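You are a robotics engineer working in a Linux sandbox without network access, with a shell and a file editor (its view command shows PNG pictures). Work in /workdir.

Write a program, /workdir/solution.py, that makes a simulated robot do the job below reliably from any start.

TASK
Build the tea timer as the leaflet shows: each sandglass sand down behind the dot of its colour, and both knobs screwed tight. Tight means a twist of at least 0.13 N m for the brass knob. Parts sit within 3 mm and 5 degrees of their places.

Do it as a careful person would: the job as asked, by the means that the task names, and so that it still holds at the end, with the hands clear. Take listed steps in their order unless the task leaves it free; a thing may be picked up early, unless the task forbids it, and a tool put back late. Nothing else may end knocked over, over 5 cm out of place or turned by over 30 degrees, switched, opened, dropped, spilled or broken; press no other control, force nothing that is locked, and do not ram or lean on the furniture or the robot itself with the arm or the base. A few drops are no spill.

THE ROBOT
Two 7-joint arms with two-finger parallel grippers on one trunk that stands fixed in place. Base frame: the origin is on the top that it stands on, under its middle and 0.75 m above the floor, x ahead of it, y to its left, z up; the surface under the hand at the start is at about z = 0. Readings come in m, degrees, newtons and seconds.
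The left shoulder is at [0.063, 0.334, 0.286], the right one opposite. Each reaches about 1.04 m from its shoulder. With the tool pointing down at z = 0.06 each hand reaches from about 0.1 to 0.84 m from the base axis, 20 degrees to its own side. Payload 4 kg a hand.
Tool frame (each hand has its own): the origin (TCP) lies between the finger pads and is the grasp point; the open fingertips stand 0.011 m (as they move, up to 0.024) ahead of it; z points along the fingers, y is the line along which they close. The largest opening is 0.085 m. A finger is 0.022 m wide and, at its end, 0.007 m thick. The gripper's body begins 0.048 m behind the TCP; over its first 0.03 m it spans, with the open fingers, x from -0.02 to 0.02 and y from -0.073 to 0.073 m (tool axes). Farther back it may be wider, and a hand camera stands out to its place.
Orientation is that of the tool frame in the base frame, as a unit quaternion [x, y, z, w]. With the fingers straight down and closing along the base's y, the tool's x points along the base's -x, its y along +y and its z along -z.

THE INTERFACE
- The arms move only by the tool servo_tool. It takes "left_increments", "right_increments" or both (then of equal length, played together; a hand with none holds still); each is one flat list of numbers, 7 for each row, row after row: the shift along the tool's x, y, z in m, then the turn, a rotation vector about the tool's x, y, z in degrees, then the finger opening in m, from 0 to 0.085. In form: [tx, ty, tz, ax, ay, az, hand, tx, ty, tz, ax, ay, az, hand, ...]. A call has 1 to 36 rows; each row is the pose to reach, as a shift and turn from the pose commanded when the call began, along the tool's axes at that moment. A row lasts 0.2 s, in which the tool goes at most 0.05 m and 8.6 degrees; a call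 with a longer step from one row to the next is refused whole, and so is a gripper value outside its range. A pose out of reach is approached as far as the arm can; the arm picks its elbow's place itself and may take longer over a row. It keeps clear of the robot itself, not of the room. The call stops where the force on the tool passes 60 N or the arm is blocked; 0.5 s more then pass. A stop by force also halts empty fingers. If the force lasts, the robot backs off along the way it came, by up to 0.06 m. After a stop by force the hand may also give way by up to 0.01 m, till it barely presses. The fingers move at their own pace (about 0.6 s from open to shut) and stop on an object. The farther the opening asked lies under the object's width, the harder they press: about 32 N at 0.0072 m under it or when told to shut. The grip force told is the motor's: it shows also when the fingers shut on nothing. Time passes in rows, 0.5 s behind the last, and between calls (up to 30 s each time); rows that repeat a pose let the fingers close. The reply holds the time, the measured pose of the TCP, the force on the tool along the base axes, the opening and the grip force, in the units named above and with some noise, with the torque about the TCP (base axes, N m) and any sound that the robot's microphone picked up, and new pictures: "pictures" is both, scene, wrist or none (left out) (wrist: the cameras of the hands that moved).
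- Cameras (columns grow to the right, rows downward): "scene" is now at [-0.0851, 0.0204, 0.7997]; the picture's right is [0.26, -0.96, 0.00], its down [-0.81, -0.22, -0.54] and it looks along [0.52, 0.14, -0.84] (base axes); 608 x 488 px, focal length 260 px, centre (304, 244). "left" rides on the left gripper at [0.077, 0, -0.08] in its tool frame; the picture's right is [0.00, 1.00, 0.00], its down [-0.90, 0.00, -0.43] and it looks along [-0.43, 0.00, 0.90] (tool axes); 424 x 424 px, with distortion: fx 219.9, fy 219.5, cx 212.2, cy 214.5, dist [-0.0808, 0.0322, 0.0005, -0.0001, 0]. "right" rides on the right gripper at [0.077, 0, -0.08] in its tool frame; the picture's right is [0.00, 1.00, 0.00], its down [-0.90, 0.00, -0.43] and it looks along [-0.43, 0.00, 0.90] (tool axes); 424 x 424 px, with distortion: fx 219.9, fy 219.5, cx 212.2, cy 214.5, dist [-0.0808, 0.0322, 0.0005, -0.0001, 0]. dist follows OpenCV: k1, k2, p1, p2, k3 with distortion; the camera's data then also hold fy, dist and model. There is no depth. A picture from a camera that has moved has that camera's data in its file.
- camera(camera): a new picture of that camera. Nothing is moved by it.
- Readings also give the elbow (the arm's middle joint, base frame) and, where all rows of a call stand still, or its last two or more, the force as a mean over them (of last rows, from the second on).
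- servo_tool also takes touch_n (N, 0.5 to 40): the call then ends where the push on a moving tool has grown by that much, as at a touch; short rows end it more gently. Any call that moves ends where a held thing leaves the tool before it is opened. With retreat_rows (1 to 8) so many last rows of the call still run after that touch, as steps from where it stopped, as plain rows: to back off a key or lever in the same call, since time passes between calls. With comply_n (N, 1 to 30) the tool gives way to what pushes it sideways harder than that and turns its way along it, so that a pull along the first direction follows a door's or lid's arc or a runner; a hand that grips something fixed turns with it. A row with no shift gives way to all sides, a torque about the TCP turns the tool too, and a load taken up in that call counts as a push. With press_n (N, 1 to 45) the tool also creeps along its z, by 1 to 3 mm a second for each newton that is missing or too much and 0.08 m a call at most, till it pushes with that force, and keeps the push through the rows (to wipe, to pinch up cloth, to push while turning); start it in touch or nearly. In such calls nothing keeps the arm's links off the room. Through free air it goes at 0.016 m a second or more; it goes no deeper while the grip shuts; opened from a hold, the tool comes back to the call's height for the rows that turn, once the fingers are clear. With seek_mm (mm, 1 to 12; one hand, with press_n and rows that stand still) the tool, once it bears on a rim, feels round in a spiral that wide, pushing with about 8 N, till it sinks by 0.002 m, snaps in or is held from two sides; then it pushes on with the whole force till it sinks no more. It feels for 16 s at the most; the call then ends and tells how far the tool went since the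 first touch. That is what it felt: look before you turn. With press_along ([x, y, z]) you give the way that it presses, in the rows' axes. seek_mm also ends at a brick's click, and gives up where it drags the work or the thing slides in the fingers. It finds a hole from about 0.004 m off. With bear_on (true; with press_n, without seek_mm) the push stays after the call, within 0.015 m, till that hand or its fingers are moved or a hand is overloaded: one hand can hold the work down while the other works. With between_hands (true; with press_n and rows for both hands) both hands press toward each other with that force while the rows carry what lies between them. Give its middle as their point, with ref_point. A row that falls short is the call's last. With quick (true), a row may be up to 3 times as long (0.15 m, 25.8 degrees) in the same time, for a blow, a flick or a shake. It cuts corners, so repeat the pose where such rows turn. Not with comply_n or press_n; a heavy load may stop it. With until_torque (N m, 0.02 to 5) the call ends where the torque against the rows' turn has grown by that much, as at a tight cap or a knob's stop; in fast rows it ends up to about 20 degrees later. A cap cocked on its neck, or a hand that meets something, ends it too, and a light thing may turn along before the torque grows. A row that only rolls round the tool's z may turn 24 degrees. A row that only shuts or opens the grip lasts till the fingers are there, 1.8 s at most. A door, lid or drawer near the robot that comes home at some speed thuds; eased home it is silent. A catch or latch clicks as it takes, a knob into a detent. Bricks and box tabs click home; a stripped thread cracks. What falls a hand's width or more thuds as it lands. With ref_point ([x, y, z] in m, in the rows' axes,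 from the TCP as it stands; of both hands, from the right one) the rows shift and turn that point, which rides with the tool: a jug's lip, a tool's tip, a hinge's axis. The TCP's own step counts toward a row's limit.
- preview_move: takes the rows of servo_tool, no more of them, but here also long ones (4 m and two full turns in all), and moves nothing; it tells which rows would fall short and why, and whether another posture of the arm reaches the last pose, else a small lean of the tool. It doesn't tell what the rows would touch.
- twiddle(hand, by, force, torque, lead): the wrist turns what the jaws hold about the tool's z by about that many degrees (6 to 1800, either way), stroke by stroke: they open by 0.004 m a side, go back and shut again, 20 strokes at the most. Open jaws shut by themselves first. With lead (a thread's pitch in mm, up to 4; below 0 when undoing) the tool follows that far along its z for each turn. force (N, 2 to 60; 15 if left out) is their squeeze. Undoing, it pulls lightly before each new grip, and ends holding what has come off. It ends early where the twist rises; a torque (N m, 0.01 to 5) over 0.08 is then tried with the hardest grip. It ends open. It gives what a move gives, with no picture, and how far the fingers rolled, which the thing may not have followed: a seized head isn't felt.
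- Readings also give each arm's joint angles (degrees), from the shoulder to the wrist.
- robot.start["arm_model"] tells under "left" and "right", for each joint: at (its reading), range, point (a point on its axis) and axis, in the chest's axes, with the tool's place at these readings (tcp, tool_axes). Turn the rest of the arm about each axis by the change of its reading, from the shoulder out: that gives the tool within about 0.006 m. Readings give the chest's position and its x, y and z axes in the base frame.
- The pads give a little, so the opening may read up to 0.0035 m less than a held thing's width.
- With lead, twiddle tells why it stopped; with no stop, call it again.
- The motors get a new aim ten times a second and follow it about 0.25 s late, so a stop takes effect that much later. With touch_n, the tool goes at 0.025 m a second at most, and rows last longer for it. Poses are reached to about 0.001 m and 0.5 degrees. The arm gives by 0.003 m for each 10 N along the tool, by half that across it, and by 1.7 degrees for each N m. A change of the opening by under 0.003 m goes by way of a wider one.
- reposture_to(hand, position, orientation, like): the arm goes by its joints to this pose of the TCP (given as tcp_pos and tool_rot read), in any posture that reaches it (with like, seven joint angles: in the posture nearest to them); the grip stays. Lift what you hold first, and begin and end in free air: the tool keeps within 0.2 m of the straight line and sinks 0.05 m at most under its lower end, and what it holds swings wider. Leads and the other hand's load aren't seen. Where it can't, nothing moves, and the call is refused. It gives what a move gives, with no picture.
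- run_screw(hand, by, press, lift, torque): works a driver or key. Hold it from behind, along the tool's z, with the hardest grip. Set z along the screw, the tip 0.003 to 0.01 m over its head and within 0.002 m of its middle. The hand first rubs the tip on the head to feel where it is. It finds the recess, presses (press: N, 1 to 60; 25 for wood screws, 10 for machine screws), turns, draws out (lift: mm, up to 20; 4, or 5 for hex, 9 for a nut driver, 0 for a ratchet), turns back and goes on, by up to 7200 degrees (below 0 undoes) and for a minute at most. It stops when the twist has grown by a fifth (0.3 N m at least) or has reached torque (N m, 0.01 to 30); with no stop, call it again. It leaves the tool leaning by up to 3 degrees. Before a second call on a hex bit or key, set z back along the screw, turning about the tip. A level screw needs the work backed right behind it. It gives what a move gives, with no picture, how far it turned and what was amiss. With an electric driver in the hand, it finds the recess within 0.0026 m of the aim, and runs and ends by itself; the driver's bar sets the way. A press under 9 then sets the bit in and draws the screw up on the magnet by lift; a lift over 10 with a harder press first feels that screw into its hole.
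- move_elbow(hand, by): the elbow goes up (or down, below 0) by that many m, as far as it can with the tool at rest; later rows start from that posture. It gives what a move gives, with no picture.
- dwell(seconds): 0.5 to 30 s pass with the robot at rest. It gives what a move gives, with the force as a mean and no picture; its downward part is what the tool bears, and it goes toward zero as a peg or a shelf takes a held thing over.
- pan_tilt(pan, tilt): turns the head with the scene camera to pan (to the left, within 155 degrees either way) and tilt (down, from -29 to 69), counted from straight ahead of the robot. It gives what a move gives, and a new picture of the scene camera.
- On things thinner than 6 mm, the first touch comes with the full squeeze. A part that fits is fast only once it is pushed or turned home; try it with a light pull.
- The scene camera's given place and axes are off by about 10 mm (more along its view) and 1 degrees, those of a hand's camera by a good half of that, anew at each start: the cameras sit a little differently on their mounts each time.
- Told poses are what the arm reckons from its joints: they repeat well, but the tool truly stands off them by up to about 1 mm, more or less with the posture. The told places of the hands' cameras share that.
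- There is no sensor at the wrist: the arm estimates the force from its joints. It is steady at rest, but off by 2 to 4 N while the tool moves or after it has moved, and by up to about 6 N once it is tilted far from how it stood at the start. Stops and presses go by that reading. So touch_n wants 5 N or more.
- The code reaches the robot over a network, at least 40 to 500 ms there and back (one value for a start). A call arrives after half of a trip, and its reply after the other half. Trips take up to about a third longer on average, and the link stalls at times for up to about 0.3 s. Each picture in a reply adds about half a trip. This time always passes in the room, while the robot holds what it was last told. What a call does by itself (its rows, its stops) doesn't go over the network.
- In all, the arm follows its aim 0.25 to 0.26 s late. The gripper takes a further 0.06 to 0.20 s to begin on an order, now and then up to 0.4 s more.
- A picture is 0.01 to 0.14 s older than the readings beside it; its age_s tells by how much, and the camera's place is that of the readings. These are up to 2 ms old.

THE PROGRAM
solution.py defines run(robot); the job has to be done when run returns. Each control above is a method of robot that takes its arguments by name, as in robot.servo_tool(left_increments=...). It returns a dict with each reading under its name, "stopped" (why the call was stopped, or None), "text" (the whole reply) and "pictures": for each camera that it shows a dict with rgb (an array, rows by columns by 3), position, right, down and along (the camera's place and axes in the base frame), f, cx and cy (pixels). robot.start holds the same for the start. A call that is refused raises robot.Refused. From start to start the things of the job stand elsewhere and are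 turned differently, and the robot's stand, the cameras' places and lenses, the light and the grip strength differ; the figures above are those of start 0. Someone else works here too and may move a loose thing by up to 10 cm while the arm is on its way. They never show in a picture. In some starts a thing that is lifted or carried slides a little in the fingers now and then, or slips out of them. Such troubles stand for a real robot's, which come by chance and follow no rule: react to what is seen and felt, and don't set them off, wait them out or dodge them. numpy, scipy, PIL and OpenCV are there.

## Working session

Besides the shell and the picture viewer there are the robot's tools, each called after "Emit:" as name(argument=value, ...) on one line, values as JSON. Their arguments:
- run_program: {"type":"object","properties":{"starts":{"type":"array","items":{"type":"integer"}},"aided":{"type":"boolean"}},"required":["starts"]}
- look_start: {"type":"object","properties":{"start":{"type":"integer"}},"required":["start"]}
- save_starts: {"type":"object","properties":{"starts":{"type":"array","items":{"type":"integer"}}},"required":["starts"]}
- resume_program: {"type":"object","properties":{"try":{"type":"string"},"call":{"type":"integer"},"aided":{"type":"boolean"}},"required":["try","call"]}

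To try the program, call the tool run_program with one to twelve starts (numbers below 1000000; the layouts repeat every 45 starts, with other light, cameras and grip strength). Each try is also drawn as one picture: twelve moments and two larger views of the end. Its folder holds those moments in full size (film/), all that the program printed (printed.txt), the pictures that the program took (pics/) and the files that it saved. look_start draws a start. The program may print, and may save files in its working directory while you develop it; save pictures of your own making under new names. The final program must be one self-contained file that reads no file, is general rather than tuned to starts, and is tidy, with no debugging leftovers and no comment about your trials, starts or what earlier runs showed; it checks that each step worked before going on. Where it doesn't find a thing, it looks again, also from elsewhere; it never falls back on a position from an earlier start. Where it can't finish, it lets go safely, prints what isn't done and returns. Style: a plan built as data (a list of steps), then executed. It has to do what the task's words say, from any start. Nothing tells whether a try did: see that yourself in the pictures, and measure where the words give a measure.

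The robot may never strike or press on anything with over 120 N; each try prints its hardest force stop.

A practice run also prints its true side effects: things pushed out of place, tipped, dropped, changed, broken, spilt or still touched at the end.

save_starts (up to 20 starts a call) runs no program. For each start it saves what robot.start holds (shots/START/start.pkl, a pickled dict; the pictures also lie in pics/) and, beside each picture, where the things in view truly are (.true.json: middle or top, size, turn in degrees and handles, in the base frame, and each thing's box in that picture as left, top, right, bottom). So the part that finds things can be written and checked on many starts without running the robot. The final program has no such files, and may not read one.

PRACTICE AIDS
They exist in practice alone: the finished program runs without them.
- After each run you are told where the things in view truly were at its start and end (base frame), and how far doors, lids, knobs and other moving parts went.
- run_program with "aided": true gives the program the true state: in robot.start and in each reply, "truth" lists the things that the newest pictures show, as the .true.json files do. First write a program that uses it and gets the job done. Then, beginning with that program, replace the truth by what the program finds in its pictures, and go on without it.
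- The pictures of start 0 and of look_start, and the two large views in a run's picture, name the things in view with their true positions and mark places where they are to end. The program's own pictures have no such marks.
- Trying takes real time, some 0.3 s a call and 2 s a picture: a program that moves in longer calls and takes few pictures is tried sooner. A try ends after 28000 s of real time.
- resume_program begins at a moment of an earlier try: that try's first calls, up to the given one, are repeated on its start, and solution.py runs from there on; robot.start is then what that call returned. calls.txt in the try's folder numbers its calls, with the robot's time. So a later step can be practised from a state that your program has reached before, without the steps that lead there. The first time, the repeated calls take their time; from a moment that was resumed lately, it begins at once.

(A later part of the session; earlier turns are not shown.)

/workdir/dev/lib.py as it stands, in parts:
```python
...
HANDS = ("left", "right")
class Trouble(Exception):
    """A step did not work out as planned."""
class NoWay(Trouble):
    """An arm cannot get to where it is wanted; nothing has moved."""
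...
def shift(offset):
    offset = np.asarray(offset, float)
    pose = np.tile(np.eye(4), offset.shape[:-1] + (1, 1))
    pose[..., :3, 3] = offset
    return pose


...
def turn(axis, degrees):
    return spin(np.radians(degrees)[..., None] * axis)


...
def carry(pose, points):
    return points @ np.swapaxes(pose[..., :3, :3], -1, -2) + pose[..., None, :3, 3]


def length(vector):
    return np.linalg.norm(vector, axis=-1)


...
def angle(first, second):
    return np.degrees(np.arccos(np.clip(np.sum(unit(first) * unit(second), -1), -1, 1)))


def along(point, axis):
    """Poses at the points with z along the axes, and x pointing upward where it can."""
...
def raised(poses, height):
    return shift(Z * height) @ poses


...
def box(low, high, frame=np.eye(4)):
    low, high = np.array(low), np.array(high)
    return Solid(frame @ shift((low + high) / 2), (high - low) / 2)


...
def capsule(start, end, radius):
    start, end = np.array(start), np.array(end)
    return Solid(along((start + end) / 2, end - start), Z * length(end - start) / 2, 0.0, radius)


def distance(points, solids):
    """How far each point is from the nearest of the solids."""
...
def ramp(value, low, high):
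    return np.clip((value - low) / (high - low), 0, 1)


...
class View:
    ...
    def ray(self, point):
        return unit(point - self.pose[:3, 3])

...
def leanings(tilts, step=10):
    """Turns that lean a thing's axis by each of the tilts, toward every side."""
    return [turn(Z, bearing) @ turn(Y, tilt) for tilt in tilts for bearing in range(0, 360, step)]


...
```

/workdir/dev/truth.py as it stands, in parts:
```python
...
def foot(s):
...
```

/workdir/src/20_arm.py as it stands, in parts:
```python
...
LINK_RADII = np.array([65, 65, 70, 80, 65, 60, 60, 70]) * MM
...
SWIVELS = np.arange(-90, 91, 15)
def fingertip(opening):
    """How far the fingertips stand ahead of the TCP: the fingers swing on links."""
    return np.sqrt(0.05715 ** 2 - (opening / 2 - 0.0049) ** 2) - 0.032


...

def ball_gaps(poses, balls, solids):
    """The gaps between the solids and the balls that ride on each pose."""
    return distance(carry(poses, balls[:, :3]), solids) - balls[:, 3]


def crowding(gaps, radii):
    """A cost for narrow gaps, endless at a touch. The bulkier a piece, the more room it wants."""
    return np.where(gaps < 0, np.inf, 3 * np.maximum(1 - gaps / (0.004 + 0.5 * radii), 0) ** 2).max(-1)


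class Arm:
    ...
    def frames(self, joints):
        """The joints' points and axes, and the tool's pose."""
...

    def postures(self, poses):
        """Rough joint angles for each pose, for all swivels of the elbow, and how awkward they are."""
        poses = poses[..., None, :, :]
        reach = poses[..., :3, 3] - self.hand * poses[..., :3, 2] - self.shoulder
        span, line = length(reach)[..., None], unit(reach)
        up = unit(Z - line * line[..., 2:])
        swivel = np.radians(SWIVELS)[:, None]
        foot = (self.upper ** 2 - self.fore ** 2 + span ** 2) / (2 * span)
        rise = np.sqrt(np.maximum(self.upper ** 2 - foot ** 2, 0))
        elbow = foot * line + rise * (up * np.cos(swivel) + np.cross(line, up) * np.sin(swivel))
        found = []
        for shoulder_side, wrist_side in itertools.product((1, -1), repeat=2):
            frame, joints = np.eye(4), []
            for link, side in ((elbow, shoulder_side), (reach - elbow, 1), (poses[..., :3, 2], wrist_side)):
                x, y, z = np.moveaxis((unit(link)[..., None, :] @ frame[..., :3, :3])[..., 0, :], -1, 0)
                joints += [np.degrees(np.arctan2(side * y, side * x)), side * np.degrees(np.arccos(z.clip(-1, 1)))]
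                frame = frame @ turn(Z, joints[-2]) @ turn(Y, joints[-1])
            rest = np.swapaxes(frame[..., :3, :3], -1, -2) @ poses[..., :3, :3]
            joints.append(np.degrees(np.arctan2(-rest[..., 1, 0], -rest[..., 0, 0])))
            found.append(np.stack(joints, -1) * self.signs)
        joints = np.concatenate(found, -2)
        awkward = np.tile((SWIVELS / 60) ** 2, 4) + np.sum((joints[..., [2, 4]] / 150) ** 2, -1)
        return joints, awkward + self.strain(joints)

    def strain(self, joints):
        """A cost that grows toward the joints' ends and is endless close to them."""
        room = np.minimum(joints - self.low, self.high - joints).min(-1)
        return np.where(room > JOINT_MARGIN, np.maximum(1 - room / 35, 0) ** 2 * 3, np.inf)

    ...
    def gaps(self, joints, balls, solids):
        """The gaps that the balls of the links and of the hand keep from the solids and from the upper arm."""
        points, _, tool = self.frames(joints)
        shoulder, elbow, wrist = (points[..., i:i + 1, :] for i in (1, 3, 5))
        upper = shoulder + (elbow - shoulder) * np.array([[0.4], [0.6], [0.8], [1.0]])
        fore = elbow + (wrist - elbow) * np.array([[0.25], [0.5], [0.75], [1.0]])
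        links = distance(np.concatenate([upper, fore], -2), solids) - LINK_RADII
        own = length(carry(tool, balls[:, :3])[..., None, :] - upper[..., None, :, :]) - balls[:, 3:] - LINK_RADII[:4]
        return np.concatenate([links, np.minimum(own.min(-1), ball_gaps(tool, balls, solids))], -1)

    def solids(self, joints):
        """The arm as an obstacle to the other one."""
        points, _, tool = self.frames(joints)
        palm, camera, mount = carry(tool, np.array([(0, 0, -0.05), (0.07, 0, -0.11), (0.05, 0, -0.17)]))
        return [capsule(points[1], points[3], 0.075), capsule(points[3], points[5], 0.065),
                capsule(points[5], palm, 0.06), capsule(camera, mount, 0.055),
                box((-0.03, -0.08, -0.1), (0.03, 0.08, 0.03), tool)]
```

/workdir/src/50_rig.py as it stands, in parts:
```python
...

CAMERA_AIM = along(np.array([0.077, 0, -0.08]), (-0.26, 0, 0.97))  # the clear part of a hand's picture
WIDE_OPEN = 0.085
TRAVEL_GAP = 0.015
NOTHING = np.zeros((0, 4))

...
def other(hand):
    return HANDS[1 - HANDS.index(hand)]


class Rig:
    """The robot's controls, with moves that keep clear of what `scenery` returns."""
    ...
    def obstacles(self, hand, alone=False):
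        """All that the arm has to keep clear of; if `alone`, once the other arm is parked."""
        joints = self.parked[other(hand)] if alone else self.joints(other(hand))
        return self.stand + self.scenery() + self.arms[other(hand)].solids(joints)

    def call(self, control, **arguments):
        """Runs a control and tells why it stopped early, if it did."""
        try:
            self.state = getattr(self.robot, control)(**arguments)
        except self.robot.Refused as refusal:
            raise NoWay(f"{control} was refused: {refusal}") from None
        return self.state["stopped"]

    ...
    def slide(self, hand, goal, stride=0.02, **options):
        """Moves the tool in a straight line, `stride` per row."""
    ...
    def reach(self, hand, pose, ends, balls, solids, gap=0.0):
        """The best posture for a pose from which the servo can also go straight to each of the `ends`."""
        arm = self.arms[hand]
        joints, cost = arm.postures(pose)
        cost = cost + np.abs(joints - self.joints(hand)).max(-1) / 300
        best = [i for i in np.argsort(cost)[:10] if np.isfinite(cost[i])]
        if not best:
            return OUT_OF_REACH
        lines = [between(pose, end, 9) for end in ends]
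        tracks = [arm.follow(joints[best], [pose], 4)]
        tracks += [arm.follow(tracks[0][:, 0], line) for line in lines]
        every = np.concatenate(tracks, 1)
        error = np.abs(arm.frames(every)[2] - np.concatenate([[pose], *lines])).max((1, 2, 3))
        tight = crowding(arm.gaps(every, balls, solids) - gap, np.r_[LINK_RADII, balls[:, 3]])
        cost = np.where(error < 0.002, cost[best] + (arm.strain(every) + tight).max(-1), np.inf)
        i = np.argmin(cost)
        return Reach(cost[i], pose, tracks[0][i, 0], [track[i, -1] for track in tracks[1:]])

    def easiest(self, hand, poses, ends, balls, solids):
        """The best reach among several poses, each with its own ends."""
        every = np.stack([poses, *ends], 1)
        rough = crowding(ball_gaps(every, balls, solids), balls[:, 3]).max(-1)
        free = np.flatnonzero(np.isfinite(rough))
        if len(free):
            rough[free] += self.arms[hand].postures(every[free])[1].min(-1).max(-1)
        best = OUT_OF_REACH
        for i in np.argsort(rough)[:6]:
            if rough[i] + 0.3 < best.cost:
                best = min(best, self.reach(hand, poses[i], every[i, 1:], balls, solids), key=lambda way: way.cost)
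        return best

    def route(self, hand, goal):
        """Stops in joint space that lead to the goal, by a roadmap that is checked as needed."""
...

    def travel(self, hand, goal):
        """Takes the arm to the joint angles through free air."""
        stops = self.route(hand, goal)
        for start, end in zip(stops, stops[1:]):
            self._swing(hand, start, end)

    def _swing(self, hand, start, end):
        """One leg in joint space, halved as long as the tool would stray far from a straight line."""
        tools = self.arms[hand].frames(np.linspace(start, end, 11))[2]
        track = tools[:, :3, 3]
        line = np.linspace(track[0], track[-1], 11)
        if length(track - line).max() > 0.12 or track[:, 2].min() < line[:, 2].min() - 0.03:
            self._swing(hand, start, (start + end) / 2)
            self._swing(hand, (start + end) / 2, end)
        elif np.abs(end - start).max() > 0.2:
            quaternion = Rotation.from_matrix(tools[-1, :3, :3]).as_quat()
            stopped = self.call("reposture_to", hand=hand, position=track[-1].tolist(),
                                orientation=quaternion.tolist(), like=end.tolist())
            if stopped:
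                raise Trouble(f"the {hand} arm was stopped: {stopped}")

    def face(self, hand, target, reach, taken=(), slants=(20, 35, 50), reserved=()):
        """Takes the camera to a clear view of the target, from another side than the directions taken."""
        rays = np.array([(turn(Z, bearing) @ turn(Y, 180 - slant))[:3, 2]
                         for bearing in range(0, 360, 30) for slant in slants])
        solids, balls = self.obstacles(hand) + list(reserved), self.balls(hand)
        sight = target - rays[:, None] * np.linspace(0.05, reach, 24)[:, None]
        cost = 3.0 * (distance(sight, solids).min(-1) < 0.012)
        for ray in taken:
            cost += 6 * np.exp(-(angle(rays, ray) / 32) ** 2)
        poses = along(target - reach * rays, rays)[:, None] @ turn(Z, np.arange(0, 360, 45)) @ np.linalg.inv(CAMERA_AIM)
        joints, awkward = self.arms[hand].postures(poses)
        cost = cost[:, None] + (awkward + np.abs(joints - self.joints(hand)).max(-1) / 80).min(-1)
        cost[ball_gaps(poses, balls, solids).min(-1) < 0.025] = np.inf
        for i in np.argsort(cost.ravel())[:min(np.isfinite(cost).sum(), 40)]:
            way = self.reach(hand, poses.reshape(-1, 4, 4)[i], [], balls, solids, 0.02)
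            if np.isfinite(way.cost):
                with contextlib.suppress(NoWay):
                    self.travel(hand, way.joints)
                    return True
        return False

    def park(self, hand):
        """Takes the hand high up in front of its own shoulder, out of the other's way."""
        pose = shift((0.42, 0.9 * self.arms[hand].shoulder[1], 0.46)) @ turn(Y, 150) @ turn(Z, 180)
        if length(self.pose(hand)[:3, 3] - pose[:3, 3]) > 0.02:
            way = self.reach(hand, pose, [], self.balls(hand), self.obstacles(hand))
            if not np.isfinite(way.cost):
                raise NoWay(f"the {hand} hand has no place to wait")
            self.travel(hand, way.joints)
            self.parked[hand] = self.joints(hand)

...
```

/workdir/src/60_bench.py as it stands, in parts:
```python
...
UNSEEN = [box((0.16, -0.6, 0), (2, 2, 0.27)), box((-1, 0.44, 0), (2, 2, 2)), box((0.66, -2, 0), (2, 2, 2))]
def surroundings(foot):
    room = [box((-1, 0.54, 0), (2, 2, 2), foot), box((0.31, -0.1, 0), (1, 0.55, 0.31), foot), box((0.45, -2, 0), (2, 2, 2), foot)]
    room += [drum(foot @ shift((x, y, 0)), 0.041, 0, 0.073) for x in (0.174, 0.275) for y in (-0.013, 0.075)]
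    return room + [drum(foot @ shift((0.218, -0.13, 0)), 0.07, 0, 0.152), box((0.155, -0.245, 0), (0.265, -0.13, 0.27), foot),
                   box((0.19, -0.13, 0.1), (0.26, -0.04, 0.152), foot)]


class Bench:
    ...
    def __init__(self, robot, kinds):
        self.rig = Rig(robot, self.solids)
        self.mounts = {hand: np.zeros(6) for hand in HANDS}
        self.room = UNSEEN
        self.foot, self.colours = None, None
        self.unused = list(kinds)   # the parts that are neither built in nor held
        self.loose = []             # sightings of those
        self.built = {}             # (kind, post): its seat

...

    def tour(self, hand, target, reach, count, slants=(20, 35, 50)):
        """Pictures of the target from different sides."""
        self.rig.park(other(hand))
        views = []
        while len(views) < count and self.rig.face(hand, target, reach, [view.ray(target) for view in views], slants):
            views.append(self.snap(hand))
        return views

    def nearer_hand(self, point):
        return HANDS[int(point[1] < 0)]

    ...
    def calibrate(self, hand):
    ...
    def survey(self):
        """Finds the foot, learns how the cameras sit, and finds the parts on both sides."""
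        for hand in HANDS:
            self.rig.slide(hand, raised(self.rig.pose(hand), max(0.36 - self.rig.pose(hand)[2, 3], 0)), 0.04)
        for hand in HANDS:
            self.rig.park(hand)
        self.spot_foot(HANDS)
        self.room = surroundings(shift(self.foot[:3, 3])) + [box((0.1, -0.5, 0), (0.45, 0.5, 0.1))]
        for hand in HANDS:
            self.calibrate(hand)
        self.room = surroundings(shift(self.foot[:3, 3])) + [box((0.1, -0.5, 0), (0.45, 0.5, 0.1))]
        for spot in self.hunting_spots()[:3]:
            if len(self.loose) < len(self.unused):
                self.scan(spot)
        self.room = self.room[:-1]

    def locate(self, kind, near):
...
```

```bash
cd /workdir && python - <<'E'
import re
def sub(f,a,b,n=1):
    s=open(f).read(); assert s.count(a)>=1,(f,a); open(f,'w').write(s.replace(a,b) if n==0 else s.replace(a,b,n))
f='src/20_arm.py'
sub(f,'''    def postures(self, poses):
        """Rough joint angles for each pose, for all swivels of the elbow, and how awkward they are."""''','''    def postures(self, poses, solids):
        """Rough joint angles for each pose, for all swivels of the elbow, and how awkward they are."""''')
sub(f,'''        awkward = np.tile((SWIVELS / 60) ** 2, 4) + np.sum((joints[..., [2, 4]] / 150) ** 2, -1)
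        return joints, awkward + self.strain(joints)
''','''        links = link_centres(self.shoulder, self.shoulder + elbow, self.shoulder + reach)
        awkward = (SWIVELS / 60) ** 2 + crowding(distance(links, solids) - LINK_RADII, LINK_RADII)
        return joints, np.tile(awkward, 4) + np.sum((joints[..., [2, 4]] / 150) ** 2, -1) + self.strain(joints)
''')
sub(f,'''        """A cost that grows toward the joints' ends and is endless close to them."""
        room = np.minimum(joints - self.low, self.high - joints).min(-1)
''','''        """A cost that grows toward the joints' ends and a straight wrist, and is endless close to them."""
        room = np.minimum(np.minimum(joints - self.low, self.high - joints).min(-1), np.abs(joints[..., 5]) - 5)
''')
sub(f,'''        shoulder, elbow, wrist = (points[..., i:i + 1, :] for i in (1, 3, 5))
        upper = shoulder + (elbow - shoulder) * np.array([[0.4], [0.6], [0.8], [1.0]])
        fore = elbow + (wrist - elbow) * np.array([[0.25], [0.5], [0.75], [1.0]])
        links = distance(np.concatenate([upper, fore], -2), solids) - LINK_RADII
        own = length(carry(tool, balls[:, :3])[..., None, :] - upper[..., None, :, :]) - balls[:, 3:] - LINK_RADII[:4]
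        return np.concatenate([links, np.minimum(own.min(-1), ball_gaps(tool, balls, solids))], -1)

    def solids(self, joints):
        """The arm as an obstacle to the other one."""
        points, _, tool = self.frames(joints)
        palm, camera, mount = carry(tool, np.array([(0, 0, -0.05), (0.07, 0, -0.11), (0.05, 0, -0.17)]))
        return [capsule(points[1], points[3], 0.075), capsule(points[3], points[5], 0.065),
                capsule(points[5], palm, 0.06), capsule(camera, mount, 0.055),
                box((-0.03, -0.08, -0.1), (0.03, 0.08, 0.03), tool)]
''','''        links = link_centres(*(points[..., i, :] for i in (1, 3, 5)))
        own = length(carry(tool, balls[:, :3])[..., None, :] - links[..., None, :4, :]) - balls[:, 3:] - LINK_RADII[:4]
        hand = np.minimum(own.min(-1), ball_gaps(tool, balls, solids))
        return np.concatenate([distance(links, solids) - LINK_RADII, hand], -1)

    def solids(self, joints, opening):
        """The arm as an obstacle to the other one."""
        points, _, tool = self.frames(joints)
        palm, camera, mount = carry(tool, np.array([(0, 0, -0.11), (0.07, 0, -0.11), (0.05, 0, -0.17)]))
        finger = opening / 2 + 0.015
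        return [capsule(points[1], points[3], 0.075), capsule(points[3], points[5], 0.065),
                capsule(points[5], palm, 0.06), capsule(camera, mount, 0.05),
                box((-0.022, -0.075, -0.1), (0.022, 0.075, -0.025), tool),
                box((-0.011, -finger, -0.025), (0.011, finger, fingertip(opening)), tool)]
''')
sub(f,'''def ball_gaps(''','''def link_centres(shoulder, elbow, wrist):
    """The centres of the balls that cover the upper arm and the forearm."""
    upper = [shoulder + (elbow - shoulder) * share for share in (0.4, 0.6, 0.8, 1)]
    return np.stack(upper + [elbow + (wrist - elbow) * share for share in (0.25, 0.5, 0.75, 1)], -2)


def ball_gaps(''')
f='src/50_rig.py'
sub(f,'''CAMERA_AIM = along(np.array([0.077, 0, -0.08]), (-0.26, 0, 0.97))  # the clear part of a hand's picture
''','''CAMERA = np.array([0.077, 0, -0.08])
AIMS = along(CAMERA, [(-0.26, side, 0.97) for side in (0, 0.45, -0.45)])  # into the clear part of a hand's picture
''')
sub(f,'''        return self.stand + self.scenery() + self.arms[other(hand)].solids(joints)
''','''        return self.stand + self.scenery() + self.arms[other(hand)].solids(joints, self.opening[other(hand)])
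''')
sub(f,"joints, cost = arm.postures(pose)","joints, cost = arm.postures(pose, solids)")
sub(f,"self.arms[hand].postures(every[free])[1]","self.arms[hand].postures(every[free], solids)[1]")
s=open(f).read()
a=s.index("    def travel(self"); b=s.index("    def _swing(")
s=s[:a]+'''    def travel(self, hand, goal):
        """Takes the arm to the joint angles through free air. Where it is hemmed in, it first rises by touch."""
        for _ in range(5):
            try:
                stops = self.route(hand, goal)
                if all(self._swing(hand, start, end) for start, end in zip(stops, stops[1:])):
                    return
            except NoWay:
                pose = self.pose(hand)
                if pose[2, 3] > 0.33:
                    raise
                self.slide(hand, raised(pose, 0.05), 0.005, touch_n=10)
        raise NoWay(f"the {hand} arm has no free way")

'''+s[b:]
a=s.index("    def _swing("); b=s.index("    def park(")
s=s[:a]+'''    def _swing(self, hand, start, end):
        """One leg in joint space, halved as long as the tool would stray far. Tells whether it ended as planned."""
        tools = self.arms[hand].frames(np.linspace(start, end, 11))[2]
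        track = tools[:, :3, 3]
        line = np.linspace(track[0], track[-1], 11)
        if length(track - line).max() > 0.12 or track[:, 2].min() < line[:, 2].min() - 0.03:
            return self._swing(hand, start, (start + end) / 2) and self._swing(hand, (start + end) / 2, end)
        if np.abs(end - start).max() > 0.2:
            quaternion = Rotation.from_matrix(tools[-1, :3, :3]).as_quat()
            stopped = self.call("reposture_to", hand=hand, position=track[-1].tolist(),
                                orientation=quaternion.tolist(), like=end.tolist())
            if stopped:
                raise Trouble(f"the {hand} arm was stopped: {stopped}")
        return np.abs(self.joints(hand) - end).max() < 25

    def face(self, hand, target, reach, slants, dislike, reserved=()):
        """Takes the camera to a clear view of the target, from a direction that `dislike` puts little cost on."""
        solids, balls = self.obstacles(hand) + list(reserved), self.balls(hand)
        rays = np.array([leaning[:3, 2] for leaning in leanings(180 - np.array(slants), 20)])
        reaches = reach * np.array([1, 1.2, 1.45])
        lines = target - rays[:, None] * np.arange(0.02, reach, 0.005)[:, None]
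        cost = dislike(rays) + 4 * (1 - ramp(distance(lines, solids)[:, 6:].min(-1), 0, 0.02))
        cost += 2 * (distance(lines[:, :6], reserved).min(-1) < 0.002)
        cameras = along(target - reaches[:, None, None] * rays, rays)
        poses = cameras[:, :, None, None] @ turn(Z, np.arange(0, 360, 45))[:, None] @ np.linalg.inv(AIMS)
        cost = cost[:, None, None] + np.array([0, 1, 2.2])[:, None, None, None] + np.tile([0, 0.8, 0.8], (8, 1))
        poses, cost = poses.reshape(-1, 4, 4), cost.ravel()
        for batch in np.array_split(np.argsort(cost), 6):
            batch = batch[ball_gaps(poses[batch], balls, solids).min(-1) > VIEW_GAP + 0.003]
            if not len(batch):
                continue
            joints, awkward = self.arms[hand].postures(poses[batch], solids)
            rough = cost[batch] + (awkward + np.abs(joints - self.joints(hand)).max(-1) / 80).min(-1)
            for i in batch[np.argsort(rough)[:min(np.isfinite(rough).sum(), 8)]]:
                way = self.reach(hand, poses[i], [], balls, solids, VIEW_GAP)
                if np.isfinite(way.cost):
                    with contextlib.suppress(NoWay):
                        self.travel(hand, way.joints)
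                        return True
        return False

'''+s[b:]
s=s.replace("TRAVEL_GAP = 0.015\n","TRAVEL_GAP, VIEW_GAP = 0.015, 0.02\n")
open(f,'w').write(s)
f='src/60_bench.py'
sub(f,"self.rig = Rig(robot, self.solids)","self.rig = Rig(robot, lambda: self.solids() + self.unseen)")
sub(f,"        self.room = UNSEEN\n","        self.room, self.unseen = [], UNSEEN\n")
sub(f,'''        views = []
        while len(views) < count and self.rig.face(hand, target, reach, [view.ray(target) for view in views], slants):
''','''        views = []

        def known(rays):
            return sum(6 * np.exp(-(angle(rays, view.ray(target)) / 32) ** 2) for view in views)

        while len(views) < count and self.rig.face(hand, target, reach, (20, 35, 50), known):
''')
sub(f,"def tour(self, hand, target, reach, count, slants=(20, 35, 50)):","def tour(self, hand, target, reach, count):")
sub(f,'''        self.room = surroundings(shift(self.foot[:3, 3])) + [box((0.1, -0.5, 0), (0.45, 0.5, 0.1))]
        for hand in HANDS:
            self.calibrate(hand)
        self.room = surroundings(shift(self.foot[:3, 3])) + [box((0.1, -0.5, 0), (0.45, 0.5, 0.1))]
''','''        self.room, self.unseen = surroundings(shift(self.foot[:3, 3])), [box((0.1, -0.5, 0), (0.45, 0.5, 0.1))]
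        for hand in HANDS:
            self.calibrate(hand)
        self.room = surroundings(shift(self.foot[:3, 3]))
''')
sub(f,"        self.room = self.room[:-1]\n","        self.unseen = []\n")
E
grep -n "CAMERA_AIM\|\.solids(joints\|solids(rig" src/*.py
```

```text
src/50_rig.py:46:        return self.stand + self.scenery() + self.arms[other(hand)].solids(joints, self.opening[other(hand)])
src/70_job.py:194:        reserved = [solid for joints in (way.joints, way.ends[1]) for solid in rig.arms[hand].solids(joints)]
src/70_job.py:195:        own_ray = unit(target - (way.pose @ CAMERA_AIM)[:3, 3])
src/70_job.py:315:                                  rig.stand + others + rig.arms[other(hand)].solids(rig.parked[other(hand)])) for hand in HANDS}
```

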